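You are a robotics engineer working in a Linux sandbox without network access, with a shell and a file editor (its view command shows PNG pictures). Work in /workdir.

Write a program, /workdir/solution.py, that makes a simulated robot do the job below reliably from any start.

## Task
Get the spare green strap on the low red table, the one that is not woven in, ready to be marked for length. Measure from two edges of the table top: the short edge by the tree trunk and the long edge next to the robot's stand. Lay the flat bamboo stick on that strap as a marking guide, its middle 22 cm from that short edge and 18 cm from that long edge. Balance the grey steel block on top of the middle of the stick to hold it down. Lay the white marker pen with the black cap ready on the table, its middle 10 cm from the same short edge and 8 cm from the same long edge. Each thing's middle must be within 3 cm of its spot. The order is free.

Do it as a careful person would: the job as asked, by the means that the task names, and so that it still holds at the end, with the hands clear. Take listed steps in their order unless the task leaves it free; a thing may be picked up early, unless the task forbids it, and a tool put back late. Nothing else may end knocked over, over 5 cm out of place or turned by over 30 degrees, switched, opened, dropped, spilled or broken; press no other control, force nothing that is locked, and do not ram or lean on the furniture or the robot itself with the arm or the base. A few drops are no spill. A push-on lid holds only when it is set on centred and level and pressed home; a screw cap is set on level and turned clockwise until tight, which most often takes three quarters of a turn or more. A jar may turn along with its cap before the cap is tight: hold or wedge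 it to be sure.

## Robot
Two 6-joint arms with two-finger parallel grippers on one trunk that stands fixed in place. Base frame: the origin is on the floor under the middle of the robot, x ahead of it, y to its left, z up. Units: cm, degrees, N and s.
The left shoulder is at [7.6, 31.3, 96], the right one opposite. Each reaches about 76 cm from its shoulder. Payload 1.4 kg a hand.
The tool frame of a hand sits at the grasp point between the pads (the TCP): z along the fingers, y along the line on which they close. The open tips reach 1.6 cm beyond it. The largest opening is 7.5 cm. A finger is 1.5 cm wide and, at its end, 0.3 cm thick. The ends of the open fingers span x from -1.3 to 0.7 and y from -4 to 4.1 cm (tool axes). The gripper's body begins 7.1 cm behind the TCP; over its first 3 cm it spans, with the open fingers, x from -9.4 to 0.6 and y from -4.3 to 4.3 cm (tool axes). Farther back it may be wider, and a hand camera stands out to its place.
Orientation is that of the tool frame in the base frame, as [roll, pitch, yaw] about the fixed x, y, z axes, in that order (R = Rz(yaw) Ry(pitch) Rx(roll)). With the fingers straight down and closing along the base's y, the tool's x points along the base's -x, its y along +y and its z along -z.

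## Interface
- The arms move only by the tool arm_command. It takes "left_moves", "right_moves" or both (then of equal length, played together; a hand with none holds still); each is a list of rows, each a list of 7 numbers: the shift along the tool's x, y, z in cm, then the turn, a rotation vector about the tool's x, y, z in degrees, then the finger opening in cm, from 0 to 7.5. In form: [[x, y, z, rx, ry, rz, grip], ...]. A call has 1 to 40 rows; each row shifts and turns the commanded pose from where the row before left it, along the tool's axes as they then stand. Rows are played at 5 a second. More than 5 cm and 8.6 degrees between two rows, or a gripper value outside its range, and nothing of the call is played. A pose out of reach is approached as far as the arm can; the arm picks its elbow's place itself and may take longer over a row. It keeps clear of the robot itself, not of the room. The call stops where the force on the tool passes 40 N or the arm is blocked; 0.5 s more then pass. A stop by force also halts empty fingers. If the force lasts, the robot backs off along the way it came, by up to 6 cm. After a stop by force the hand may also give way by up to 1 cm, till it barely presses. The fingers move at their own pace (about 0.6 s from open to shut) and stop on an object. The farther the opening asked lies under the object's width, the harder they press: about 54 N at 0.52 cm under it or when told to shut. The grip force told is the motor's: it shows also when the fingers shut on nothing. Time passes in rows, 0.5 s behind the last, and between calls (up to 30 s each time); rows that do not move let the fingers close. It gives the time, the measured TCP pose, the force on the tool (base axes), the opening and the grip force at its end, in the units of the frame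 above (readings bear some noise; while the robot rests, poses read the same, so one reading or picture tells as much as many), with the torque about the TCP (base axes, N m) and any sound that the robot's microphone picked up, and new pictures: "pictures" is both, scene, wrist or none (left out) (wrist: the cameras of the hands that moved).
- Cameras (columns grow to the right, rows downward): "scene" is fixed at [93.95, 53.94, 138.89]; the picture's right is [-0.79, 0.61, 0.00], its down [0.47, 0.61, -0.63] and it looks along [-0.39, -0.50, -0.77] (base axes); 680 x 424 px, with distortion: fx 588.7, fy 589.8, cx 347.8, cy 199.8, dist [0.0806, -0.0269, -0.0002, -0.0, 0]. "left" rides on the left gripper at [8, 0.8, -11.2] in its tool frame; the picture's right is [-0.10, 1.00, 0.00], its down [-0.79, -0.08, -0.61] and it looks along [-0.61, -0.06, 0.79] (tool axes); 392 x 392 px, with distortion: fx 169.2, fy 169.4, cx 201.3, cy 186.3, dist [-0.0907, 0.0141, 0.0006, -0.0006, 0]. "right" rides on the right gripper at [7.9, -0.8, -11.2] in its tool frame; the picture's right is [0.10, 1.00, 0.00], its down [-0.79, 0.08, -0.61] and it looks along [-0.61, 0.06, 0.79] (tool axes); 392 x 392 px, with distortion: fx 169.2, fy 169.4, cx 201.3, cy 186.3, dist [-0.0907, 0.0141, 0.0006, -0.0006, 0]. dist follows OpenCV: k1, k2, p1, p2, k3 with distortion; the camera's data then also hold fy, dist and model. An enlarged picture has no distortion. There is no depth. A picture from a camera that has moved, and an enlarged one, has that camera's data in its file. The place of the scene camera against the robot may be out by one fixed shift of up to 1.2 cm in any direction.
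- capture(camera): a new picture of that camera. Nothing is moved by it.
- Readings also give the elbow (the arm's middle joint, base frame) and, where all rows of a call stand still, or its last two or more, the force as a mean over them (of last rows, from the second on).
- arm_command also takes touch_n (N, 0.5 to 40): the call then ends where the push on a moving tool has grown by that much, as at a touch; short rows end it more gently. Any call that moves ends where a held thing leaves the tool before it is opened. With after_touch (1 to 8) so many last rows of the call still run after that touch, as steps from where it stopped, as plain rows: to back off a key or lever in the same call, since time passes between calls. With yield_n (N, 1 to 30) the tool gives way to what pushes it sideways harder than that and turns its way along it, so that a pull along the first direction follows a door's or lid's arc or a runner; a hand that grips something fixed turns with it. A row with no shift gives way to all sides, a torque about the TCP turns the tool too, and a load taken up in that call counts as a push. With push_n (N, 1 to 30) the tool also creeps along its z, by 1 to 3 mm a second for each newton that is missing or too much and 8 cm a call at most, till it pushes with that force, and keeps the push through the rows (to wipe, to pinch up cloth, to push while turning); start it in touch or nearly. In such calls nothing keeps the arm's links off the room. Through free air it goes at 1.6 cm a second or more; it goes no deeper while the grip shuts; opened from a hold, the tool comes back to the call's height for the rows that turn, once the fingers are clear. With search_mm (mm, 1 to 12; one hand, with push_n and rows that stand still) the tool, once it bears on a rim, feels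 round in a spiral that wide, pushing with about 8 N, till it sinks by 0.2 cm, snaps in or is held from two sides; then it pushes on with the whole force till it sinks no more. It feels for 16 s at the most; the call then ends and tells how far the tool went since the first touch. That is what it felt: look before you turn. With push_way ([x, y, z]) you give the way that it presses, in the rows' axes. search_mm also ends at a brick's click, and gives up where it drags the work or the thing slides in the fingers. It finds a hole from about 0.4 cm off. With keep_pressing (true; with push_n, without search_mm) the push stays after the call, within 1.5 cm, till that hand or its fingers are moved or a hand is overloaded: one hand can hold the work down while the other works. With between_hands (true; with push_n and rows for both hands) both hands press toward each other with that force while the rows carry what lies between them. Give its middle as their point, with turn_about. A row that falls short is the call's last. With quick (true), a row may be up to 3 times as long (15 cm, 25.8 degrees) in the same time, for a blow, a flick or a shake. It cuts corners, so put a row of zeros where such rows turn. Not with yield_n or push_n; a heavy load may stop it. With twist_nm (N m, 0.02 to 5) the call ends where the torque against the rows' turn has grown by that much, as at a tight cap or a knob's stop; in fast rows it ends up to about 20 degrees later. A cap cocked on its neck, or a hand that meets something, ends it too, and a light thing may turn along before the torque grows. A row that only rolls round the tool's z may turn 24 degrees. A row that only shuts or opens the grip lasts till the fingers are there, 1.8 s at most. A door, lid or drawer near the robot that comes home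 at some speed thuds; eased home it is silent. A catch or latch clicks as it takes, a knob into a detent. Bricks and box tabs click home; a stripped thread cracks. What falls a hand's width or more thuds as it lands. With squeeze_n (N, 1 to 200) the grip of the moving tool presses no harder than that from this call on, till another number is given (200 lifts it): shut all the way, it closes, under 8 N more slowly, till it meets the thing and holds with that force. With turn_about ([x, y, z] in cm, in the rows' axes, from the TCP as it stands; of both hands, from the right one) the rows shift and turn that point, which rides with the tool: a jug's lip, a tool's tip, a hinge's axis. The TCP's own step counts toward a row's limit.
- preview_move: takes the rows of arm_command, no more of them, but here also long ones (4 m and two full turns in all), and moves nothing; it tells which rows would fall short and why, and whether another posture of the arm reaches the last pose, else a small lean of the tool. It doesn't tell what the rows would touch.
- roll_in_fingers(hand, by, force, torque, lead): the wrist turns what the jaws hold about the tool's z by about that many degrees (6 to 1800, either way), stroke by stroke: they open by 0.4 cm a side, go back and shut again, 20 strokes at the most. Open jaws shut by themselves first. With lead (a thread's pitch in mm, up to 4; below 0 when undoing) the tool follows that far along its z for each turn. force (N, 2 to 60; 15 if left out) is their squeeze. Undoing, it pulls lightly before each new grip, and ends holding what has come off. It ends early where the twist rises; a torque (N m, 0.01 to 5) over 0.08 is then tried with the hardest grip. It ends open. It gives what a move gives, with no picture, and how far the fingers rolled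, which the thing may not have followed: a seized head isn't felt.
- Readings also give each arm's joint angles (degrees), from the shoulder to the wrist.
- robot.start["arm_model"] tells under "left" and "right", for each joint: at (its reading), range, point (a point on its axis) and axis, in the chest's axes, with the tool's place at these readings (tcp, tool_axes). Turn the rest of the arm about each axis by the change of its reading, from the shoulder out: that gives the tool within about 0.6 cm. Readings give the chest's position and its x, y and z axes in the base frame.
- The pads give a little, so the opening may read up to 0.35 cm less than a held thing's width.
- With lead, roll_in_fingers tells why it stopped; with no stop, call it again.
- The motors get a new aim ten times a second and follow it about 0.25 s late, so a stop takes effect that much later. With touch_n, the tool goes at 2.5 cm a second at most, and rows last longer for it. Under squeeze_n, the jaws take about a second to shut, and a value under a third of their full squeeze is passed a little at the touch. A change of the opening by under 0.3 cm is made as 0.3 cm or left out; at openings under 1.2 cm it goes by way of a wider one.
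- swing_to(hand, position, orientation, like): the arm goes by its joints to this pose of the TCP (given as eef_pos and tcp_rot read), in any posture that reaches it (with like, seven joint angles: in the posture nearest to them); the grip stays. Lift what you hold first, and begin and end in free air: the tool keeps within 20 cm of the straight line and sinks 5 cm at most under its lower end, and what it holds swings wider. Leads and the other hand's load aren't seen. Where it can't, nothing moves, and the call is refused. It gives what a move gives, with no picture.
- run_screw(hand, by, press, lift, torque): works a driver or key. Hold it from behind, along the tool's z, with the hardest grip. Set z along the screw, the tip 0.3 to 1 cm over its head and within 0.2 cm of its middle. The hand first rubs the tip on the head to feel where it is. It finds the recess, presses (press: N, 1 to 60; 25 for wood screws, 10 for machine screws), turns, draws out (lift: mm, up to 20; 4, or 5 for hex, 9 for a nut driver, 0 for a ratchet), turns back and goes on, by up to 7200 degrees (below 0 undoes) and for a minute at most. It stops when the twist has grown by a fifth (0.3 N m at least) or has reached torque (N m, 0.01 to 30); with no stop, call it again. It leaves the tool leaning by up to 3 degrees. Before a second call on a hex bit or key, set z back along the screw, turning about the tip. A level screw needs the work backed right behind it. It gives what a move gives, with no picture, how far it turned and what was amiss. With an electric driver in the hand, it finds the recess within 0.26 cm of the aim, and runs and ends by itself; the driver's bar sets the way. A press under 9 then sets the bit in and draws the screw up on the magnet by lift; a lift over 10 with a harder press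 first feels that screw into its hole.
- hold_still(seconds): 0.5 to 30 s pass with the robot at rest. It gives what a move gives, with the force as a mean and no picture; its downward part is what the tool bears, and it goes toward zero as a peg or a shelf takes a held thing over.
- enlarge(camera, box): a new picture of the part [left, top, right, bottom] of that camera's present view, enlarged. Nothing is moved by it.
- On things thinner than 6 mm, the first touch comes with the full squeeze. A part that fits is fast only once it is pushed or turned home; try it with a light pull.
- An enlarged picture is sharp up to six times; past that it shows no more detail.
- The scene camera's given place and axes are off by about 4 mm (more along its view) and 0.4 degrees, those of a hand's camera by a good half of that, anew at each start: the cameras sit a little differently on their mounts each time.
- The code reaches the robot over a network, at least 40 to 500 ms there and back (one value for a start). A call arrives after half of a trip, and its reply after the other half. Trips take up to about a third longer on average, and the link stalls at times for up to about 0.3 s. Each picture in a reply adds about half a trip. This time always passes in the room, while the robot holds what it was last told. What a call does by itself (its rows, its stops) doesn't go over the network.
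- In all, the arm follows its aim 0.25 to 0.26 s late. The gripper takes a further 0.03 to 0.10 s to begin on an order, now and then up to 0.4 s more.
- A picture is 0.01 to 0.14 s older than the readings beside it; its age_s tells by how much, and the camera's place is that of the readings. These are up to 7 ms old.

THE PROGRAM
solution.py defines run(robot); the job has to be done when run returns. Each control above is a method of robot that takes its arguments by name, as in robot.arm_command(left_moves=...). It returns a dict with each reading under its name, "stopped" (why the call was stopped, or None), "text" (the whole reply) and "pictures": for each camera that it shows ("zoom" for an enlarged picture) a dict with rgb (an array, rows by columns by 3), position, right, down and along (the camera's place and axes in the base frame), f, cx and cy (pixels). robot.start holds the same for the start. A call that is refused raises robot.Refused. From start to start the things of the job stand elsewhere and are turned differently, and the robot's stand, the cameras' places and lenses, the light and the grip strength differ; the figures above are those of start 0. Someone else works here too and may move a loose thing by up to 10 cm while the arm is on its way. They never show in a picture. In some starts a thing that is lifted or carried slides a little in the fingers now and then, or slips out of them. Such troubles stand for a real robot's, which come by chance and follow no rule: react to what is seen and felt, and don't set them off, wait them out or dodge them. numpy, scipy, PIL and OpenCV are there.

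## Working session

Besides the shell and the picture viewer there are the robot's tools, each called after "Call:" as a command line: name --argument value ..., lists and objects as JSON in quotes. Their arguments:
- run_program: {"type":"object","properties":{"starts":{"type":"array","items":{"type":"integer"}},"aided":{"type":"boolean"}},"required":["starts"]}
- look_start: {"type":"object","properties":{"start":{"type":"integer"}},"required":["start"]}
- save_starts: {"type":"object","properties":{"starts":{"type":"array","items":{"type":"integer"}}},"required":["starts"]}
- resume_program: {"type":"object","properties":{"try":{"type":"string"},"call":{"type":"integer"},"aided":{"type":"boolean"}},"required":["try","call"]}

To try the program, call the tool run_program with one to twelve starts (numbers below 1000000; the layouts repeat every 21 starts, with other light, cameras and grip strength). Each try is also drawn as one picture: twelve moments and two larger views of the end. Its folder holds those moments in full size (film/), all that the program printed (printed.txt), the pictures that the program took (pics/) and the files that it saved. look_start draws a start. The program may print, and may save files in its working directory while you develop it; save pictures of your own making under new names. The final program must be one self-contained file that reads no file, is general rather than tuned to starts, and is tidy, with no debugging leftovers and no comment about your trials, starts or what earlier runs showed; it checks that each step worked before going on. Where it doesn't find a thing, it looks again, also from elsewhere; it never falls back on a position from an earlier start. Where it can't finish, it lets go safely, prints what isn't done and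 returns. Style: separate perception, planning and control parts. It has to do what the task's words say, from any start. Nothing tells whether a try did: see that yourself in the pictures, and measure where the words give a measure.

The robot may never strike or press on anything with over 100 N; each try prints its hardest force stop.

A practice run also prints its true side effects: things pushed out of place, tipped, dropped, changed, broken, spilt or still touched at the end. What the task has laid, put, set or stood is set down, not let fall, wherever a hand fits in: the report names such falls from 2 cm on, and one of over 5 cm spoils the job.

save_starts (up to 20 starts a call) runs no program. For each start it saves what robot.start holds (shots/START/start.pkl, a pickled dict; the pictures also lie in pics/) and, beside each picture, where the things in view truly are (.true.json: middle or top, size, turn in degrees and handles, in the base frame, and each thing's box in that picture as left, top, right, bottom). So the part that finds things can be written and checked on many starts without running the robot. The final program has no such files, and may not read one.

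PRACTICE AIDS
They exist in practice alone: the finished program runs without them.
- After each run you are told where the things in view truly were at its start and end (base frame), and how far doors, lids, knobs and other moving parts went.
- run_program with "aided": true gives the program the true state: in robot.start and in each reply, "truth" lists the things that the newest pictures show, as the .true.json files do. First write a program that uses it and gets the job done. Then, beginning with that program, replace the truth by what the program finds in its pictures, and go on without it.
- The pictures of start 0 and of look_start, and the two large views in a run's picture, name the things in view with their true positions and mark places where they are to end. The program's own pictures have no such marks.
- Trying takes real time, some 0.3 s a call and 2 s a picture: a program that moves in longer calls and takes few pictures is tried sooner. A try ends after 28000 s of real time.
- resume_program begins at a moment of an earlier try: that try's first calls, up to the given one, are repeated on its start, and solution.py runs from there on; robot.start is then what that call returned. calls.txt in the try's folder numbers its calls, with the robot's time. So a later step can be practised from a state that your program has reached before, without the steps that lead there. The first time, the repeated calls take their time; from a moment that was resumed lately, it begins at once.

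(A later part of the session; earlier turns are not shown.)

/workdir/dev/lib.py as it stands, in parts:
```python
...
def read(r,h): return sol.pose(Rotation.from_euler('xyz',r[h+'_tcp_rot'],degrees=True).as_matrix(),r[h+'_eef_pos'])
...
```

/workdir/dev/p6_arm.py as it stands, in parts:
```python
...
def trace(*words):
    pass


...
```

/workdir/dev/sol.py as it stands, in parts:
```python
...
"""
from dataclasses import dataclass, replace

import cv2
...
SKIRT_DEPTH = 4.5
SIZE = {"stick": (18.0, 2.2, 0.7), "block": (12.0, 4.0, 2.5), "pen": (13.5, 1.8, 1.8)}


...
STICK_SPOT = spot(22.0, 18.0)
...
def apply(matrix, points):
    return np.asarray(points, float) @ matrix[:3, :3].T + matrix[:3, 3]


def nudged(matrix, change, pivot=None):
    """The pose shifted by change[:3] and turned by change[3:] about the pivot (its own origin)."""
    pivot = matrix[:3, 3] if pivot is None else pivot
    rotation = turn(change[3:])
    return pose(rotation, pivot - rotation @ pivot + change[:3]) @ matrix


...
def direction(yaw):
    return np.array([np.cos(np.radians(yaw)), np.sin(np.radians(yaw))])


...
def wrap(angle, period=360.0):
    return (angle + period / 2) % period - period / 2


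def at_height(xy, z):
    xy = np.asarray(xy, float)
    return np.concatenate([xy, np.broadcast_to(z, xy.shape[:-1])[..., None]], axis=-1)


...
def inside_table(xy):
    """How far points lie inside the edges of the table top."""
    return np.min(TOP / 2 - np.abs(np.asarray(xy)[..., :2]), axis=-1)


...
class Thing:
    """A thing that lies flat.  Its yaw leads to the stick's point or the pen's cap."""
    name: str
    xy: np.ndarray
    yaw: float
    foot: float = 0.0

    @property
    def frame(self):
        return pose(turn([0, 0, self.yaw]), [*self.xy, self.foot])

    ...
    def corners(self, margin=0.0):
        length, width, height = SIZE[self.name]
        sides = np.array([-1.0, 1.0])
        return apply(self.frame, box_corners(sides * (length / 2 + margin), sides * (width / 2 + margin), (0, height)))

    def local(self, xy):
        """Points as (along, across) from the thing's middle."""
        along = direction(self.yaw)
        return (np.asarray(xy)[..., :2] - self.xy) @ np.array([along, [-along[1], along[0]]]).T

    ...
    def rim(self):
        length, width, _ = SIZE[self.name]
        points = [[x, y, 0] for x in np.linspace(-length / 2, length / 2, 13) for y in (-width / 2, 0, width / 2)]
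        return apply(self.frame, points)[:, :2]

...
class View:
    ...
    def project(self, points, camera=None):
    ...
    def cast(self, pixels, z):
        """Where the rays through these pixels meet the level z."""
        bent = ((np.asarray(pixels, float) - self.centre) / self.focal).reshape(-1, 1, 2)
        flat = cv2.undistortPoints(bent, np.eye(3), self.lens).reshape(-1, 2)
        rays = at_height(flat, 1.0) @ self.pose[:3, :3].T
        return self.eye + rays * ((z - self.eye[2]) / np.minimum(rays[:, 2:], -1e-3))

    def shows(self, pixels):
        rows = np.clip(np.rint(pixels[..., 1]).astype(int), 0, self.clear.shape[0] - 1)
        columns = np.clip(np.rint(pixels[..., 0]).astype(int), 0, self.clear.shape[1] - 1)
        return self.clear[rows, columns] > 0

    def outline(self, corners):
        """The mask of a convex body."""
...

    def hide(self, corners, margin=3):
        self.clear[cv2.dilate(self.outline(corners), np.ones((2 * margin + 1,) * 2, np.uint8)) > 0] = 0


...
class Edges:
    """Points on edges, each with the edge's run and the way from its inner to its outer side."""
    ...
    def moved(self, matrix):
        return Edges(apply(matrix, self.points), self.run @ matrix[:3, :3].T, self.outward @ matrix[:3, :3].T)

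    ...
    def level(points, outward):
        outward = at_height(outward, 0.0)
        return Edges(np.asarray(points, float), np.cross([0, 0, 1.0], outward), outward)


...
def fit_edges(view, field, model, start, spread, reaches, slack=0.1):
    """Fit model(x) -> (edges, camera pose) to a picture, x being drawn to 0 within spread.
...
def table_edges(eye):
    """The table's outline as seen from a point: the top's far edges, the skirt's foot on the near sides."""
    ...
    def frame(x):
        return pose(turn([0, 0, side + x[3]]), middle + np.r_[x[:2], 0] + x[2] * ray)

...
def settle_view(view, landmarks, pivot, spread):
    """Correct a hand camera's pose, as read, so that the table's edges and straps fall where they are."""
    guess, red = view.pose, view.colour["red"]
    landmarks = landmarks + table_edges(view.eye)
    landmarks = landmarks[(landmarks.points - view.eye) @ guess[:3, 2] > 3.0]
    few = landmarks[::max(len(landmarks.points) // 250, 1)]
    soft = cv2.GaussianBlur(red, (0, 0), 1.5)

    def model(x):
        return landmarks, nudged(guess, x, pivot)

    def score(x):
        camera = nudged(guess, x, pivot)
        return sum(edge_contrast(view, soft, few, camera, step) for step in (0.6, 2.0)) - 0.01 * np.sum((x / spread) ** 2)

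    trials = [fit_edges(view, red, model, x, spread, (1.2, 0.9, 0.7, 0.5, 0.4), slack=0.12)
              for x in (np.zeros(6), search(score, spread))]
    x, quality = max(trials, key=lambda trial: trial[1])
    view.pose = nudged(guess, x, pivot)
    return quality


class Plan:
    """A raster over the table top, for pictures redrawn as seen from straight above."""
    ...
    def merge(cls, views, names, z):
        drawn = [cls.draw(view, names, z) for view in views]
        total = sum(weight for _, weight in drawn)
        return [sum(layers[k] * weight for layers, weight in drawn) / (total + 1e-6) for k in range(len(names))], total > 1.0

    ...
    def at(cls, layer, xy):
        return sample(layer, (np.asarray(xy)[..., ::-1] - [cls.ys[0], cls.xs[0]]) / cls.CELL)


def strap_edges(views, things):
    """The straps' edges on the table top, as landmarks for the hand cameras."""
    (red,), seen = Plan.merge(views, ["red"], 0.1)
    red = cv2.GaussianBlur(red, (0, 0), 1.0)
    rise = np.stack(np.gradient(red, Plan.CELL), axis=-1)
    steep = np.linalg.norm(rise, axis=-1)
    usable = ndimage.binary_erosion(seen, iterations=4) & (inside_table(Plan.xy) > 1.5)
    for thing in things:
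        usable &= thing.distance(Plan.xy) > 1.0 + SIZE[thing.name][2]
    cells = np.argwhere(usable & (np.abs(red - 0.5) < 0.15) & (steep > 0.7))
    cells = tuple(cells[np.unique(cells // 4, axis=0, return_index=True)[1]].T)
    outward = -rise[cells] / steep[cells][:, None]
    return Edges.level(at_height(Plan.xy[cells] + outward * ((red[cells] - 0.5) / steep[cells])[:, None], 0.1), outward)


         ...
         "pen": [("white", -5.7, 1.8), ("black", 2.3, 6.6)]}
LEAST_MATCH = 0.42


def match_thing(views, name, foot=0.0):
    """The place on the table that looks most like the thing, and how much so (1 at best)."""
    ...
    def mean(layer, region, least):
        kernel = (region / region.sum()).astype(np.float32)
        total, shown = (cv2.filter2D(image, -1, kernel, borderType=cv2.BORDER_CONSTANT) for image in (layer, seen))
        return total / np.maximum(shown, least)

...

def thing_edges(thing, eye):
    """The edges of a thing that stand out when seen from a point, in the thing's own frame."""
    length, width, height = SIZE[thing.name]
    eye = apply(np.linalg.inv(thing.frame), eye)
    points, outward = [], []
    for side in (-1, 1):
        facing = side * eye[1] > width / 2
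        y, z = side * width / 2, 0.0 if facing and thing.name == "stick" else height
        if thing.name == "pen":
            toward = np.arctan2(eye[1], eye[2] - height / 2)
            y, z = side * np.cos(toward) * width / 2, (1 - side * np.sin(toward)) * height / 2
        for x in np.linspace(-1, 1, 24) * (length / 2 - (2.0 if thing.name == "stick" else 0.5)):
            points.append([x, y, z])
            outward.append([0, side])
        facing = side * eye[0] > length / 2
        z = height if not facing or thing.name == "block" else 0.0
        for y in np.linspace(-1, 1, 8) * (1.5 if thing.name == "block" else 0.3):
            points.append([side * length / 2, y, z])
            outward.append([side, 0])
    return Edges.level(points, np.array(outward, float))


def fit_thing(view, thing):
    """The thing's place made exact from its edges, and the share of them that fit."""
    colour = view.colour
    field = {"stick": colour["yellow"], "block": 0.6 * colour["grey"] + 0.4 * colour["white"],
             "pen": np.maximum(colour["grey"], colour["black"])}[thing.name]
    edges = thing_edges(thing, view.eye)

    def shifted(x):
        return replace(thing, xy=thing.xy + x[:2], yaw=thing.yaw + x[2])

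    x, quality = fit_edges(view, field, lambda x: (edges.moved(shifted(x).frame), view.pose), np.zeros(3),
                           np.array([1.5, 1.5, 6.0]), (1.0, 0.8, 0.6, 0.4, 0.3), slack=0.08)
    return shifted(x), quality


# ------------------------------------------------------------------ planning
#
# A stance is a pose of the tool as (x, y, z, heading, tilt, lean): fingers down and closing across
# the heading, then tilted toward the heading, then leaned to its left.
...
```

View /tmp/m.png

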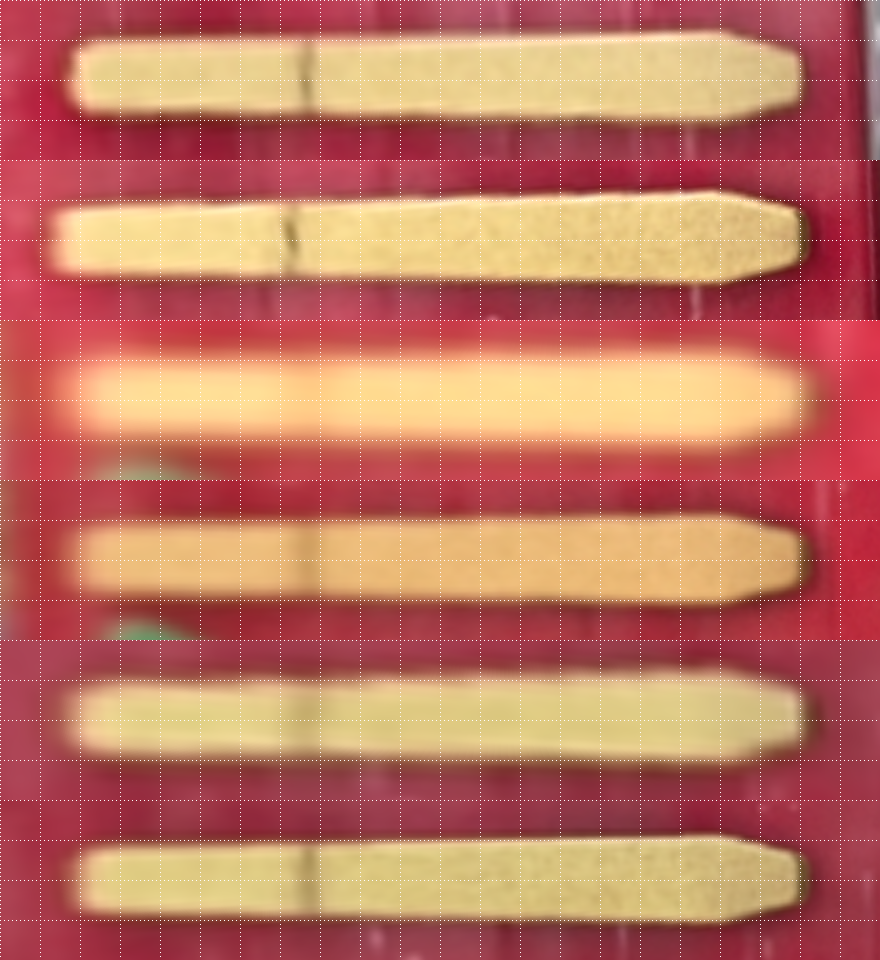

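```bash
cd /workdir/dev; cp p2_view.py p2_view.bak; cp p4_things.py p4_things.bak; cp p5_plan.py p5_plan.bak; cp p6_arm.py p6_arm.bak
python3 - <<'E'
import re
s=open('p1_head.py').read()
s=s.replace('''SIZE = {"stick": (18.0, 2.2, 0.7), "block": (12.0, 4.0, 2.5), "pen": (13.5, 1.8, 1.8)}
''','''SIZE = {"stick": (18.0, 2.2, 0.7), "block": (12.0, 4.0, 2.5), "pen": (13.5, 1.8, 1.8),
        "strap": (36.0, 1.5, 0.1)}  # of the spare strap, the stretch round the stick's spot
''')
s=s.replace('''    """A thing that lies flat.  Its yaw leads to the stick's point or the pen's cap."""''','''    """A thing that lies flat.  Its yaw leads along it, for the pen toward the cap."""''')
s=s.replace("from dataclasses import dataclass, replace\n","from copy import copy\nfrom dataclasses import dataclass, replace\n")
open('p1_head.py','w').write(s)

s=open('p2_view.py').read()
s=s.replace('''    def hide(self, corners, margin=3):
        self.clear[cv2.dilate(self.outline(corners), np.ones((2 * margin + 1,) * 2, np.uint8)) > 0] = 0
''','''    def masked(self, keep):
        view = copy(self)
        view.clear = self.clear * keep
        return view

    def without(self, bodies):
        """The view less these convex bodies and a little round them."""
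        covered = sum((self.outline(corners) for corners in bodies), np.zeros_like(self.clear))
        return self.masked(cv2.dilate(covered, np.ones((7, 7), np.uint8)) == 0)

    def over_table(self):
        """The view less all that has the floor or the room behind it."""
        pixels = np.indices(self.clear.shape)[::-1].reshape(2, -1).T
        return self.masked(inside_table(self.cast(pixels, 0.0)).reshape(self.clear.shape) > 0.3)
''')
open('p2_view.py','w').write(s)

s=open('p3_hand.py').read()
s=s.replace('''    """Correct a hand camera's pose, as read, so that the table's edges and straps fall where they are."""
    guess, red = view.pose, view.colour["red"]
    landmarks = landmarks + table_edges(view.eye)
''','''    """A hand camera's pose corrected so that the table's edges and landmarks fall in place, and how well they do."""
    guess, red = view.pose, view.colour["red"]
    landmarks = table_edges(view.eye) + landmarks if landmarks else table_edges(view.eye)
''')
s=s.replace('''    view.pose = nudged(guess, x, pivot)
    return quality
''','''    return nudged(guess, x, pivot), quality
''')
i=s.index('def strap_edges')
s=s[:i].rstrip()+'\n'
open('p3_hand.py','w').write(s)

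s=open('p4_things.py').read()
i=s.index('def thing_edges')
s=s[:i]+'''def thing_edges(thing, eye):
    """The edges of a thing that stand out when seen from a point, in the thing's own frame."""
    length, width, height = SIZE[thing.name]
    eye = apply(np.linalg.inv(thing.frame), eye)
    xs = np.linspace(-1, 1, 36) * (length / 2 - 0.4)
    half = np.interp(np.abs(xs), (7.0, 9.0), (0.98, 0.62)) if thing.name == "stick" else np.full(len(xs), width / 2)
    points, outward = [], []
    for side in (-1, 1):
        ys, z = side * half, 0.0 if thing.name == "stick" and side * eye[1] > width / 2 else height
        if thing.name == "pen":
            toward = np.arctan2(eye[1], eye[2] - height / 2)
            ys, z = ys * np.cos(toward), (1 - side * np.sin(toward)) * height / 2
        points += [[x, y, z] for x, y in zip(xs, ys)]
        outward += [[0, side]] * len(xs)
        if thing.name != "strap":
            z = 0.0 if side * eye[0] > length / 2 and thing.name != "block" else height
            points += [[side * length / 2, y, z] for y in np.linspace(-1, 1, 10) * (1.5 if thing.name == "block" else 0.3)]
            outward += [[side, 0]] * 10
    return Edges.level(points, np.array(outward, float))


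def fit_thing(view, thing, yaw_spread=6.0):
    """The thing's place made exact from its edges, and the share of them that fit."""
    colour = view.colour
    field = {"stick": colour["yellow"], "strap": colour["green"], "block": 0.6 * colour["grey"] + 0.4 * colour["white"],
             "pen": np.maximum(colour["grey"], colour["black"])}[thing.name]
    edges = thing_edges(thing, view.eye)

    def shifted(x):
        return replace(thing, xy=thing.xy + x[:2], yaw=thing.yaw + x[2])

    x, quality = fit_edges(view, field, lambda x: (edges.moved(shifted(x).frame), view.pose), np.zeros(3),
                           np.array([1.5, 1.5, yaw_spread]), (1.2, 1.0, 0.8, 0.6, 0.4, 0.3), slack=0.08)
    return shifted(x), quality


def find_thing(views, name, foot=0.0):
    """The thing, wherever it lies on the table, measured in the view that shows it best; None if not seen."""
    rough, score = match_thing(views, name, foot)
    trace("match", rough, score)
    if score < LEAST_MATCH:
        return None
    return measure_thing(views, rough)[0]


def measure_thing(views, rough, yaw_spread=6.0):
    """The fit of a roughly known thing in the view that shows it best, with its quality."""
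    def merit(view, quality):
        shown = view.shows(view.project(at_height(rough.rim(), rough.top))).mean()
        return quality * (shown + 0.3) / np.sum((view.eye[:2] - rough.xy) ** 2 + view.eye[2] ** 2 / 2)

    fits = [fit_thing(view, rough, yaw_spread) for view in views]
    return fits[np.argmax([merit(view, quality) for view, (_, quality) in zip(views, fits)])]


def find_again(view, thing):
    """The thing in a close view, or None if it is not about where it was."""
    fits = [fit_thing(view, thing)]
    rough, score = match_thing([view], thing.name, thing.foot)
    if score > LEAST_MATCH:
        fits.append(fit_thing(view, rough))
    found, quality = max(fits, key=lambda fit: fit[1])
    trace("again", score, *fits)
    stayed = np.linalg.norm(found.xy - thing.xy) < 2.5 and abs(wrap(found.yaw - thing.yaw, 180)) < 12
    return found if quality > LEAST_FIT and stayed else None


def find_strap(views):
    """The straight green strap that passes the stick's spot, centred abreast of the spot; None if not seen."""
    (green,), seen = Plan.merge(views, ["green"], SIZE["strap"][2])
    seen = seen.astype(np.float32)
    alongs, offsets = np.arange(-18.0, 18.0, 0.5), np.arange(-7.0, 7.01, 0.1)
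    ridge = np.interp(np.abs(np.arange(-15, 16) * 0.1), (0.5, 1.0), (1.0, -1.0))
    best = (0.0, None)
    for yaw in np.arange(-90.0, 90.0, 1.0):
        xy = STICK_SPOT + alongs[:, None, None] * direction(yaw) + offsets[:, None] * direction(yaw + 90)
        shown = Plan.at(seen, xy)
        profile = np.sum(Plan.at(green, xy) * shown, axis=0) / np.maximum(shown.sum(axis=0), 20)
        score = np.convolve(profile, ridge, "valid") / ridge[ridge > 0].sum()
        if score.max() > best[0]:
            best = (score.max(), Thing("strap", STICK_SPOT + offsets[15 + np.argmax(score)] * direction(yaw + 90), yaw))
    trace("strap", best)
    return best[1] if best[0] > 0.25 else None


def strap_edges(red, usable):
    """The straps' edges on the table top, as landmarks for the hand cameras."""
    red = cv2.GaussianBlur(red, (0, 0), 1.0)
    rise = np.stack(np.gradient(red, Plan.CELL), axis=-1)
    steep = np.linalg.norm(rise, axis=-1)
    cells = np.argwhere(usable & (np.abs(red - 0.5) < 0.15) & (steep > 0.7))
    cells = tuple(cells[np.unique(cells // 4, axis=0, return_index=True)[1]].T)
    outward = -rise[cells] / steep[cells][:, None]
    return Edges.level(at_height(Plan.xy[cells] + outward * ((red[cells] - 0.5) / steep[cells])[:, None], 0.1), outward)


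@dataclass
class Layout:
    """All that lies on the table: the loose things, the spare strap, a raster of all straps and their edges."""
    stick: Thing
    block: Thing
    pen: Thing
    strap: Thing
    straps: np.ndarray
    landmarks: Edges

    def others(self, name=None):
        return [thing for thing in (self.stick, self.block, self.pen) if thing.name != name]


def lies_on(thing, below):
    along, across = np.abs(below.local(thing.xy))
    return along < SIZE[below.name][0] / 2 and across < SIZE[below.name][1] / 2 + 0.5


def read_layout(views, earlier):
    """The layout that the views show, or else the name of what they do not show."""
    block = find_thing(views, "block")
    if block is None:
        return "block"
    bare = [view.without([block.corners(0.2), replace(block, foot=0.8).corners(0.2)]) for view in views]
    stick = None
    if earlier and lies_on(block, earlier.stick):
        stick, quality = measure_thing(bare, earlier.stick, yaw_spread=1.5)
        trace("under", stick, quality)
        stick = stick if quality > LEAST_FIT else None
    stick = stick or find_thing(bare, "stick")
    pen = find_thing(bare, "pen")
    if stick is None or pen is None:
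        return "pen" if stick else "stick"
    bare = [view.without([stick.corners(0.2), pen.corners(0.2)]) for view in bare]
    strap = find_strap(bare)
    if strap is None:
        return "spare strap"
    stick = replace(stick, foot=strap.top if lies_on(stick, strap) else 0.0)
    if lies_on(block, stick):
        block = measure_thing(views, replace(block, foot=stick.top))[0]
    (red,), seen = Plan.merge(bare, ["red"], strap.top)
    usable = ndimage.binary_erosion(seen, iterations=4) & (inside_table(Plan.xy) > 1.5)
    return Layout(stick, block, pen, strap, (1 - red) * usable, strap_edges(red, usable))
'''
s=s.replace("LEAST_MATCH = 0.42\n","LEAST_MATCH = 0.42\nLEAST_FIT = 0.45\n")
open('p4_things.py','w').write(s)
E
cat > build.sh <<'E'
#!/bin/bash
# build.sh dev | final
cd /workdir/dev
cat p1_head.py p2_view.py p3_hand.py p4_things.py p5_plan.py p6_arm.py p7_job.py > all.py
cat all.py > sol.py; printf '\n\ndef trace(*a):\n    if VERBOSE: print(*a)\nVERBOSE=False\n' >> sol.py
if [ "$1" = final ]; then grep -v '^ *trace(' all.py > ../solution.py
elif [ "$1" = dev ]; then cat all.py devtail.py > ../solution.py; fi
E
chmod +x build.sh
```

```text
(no output)
```

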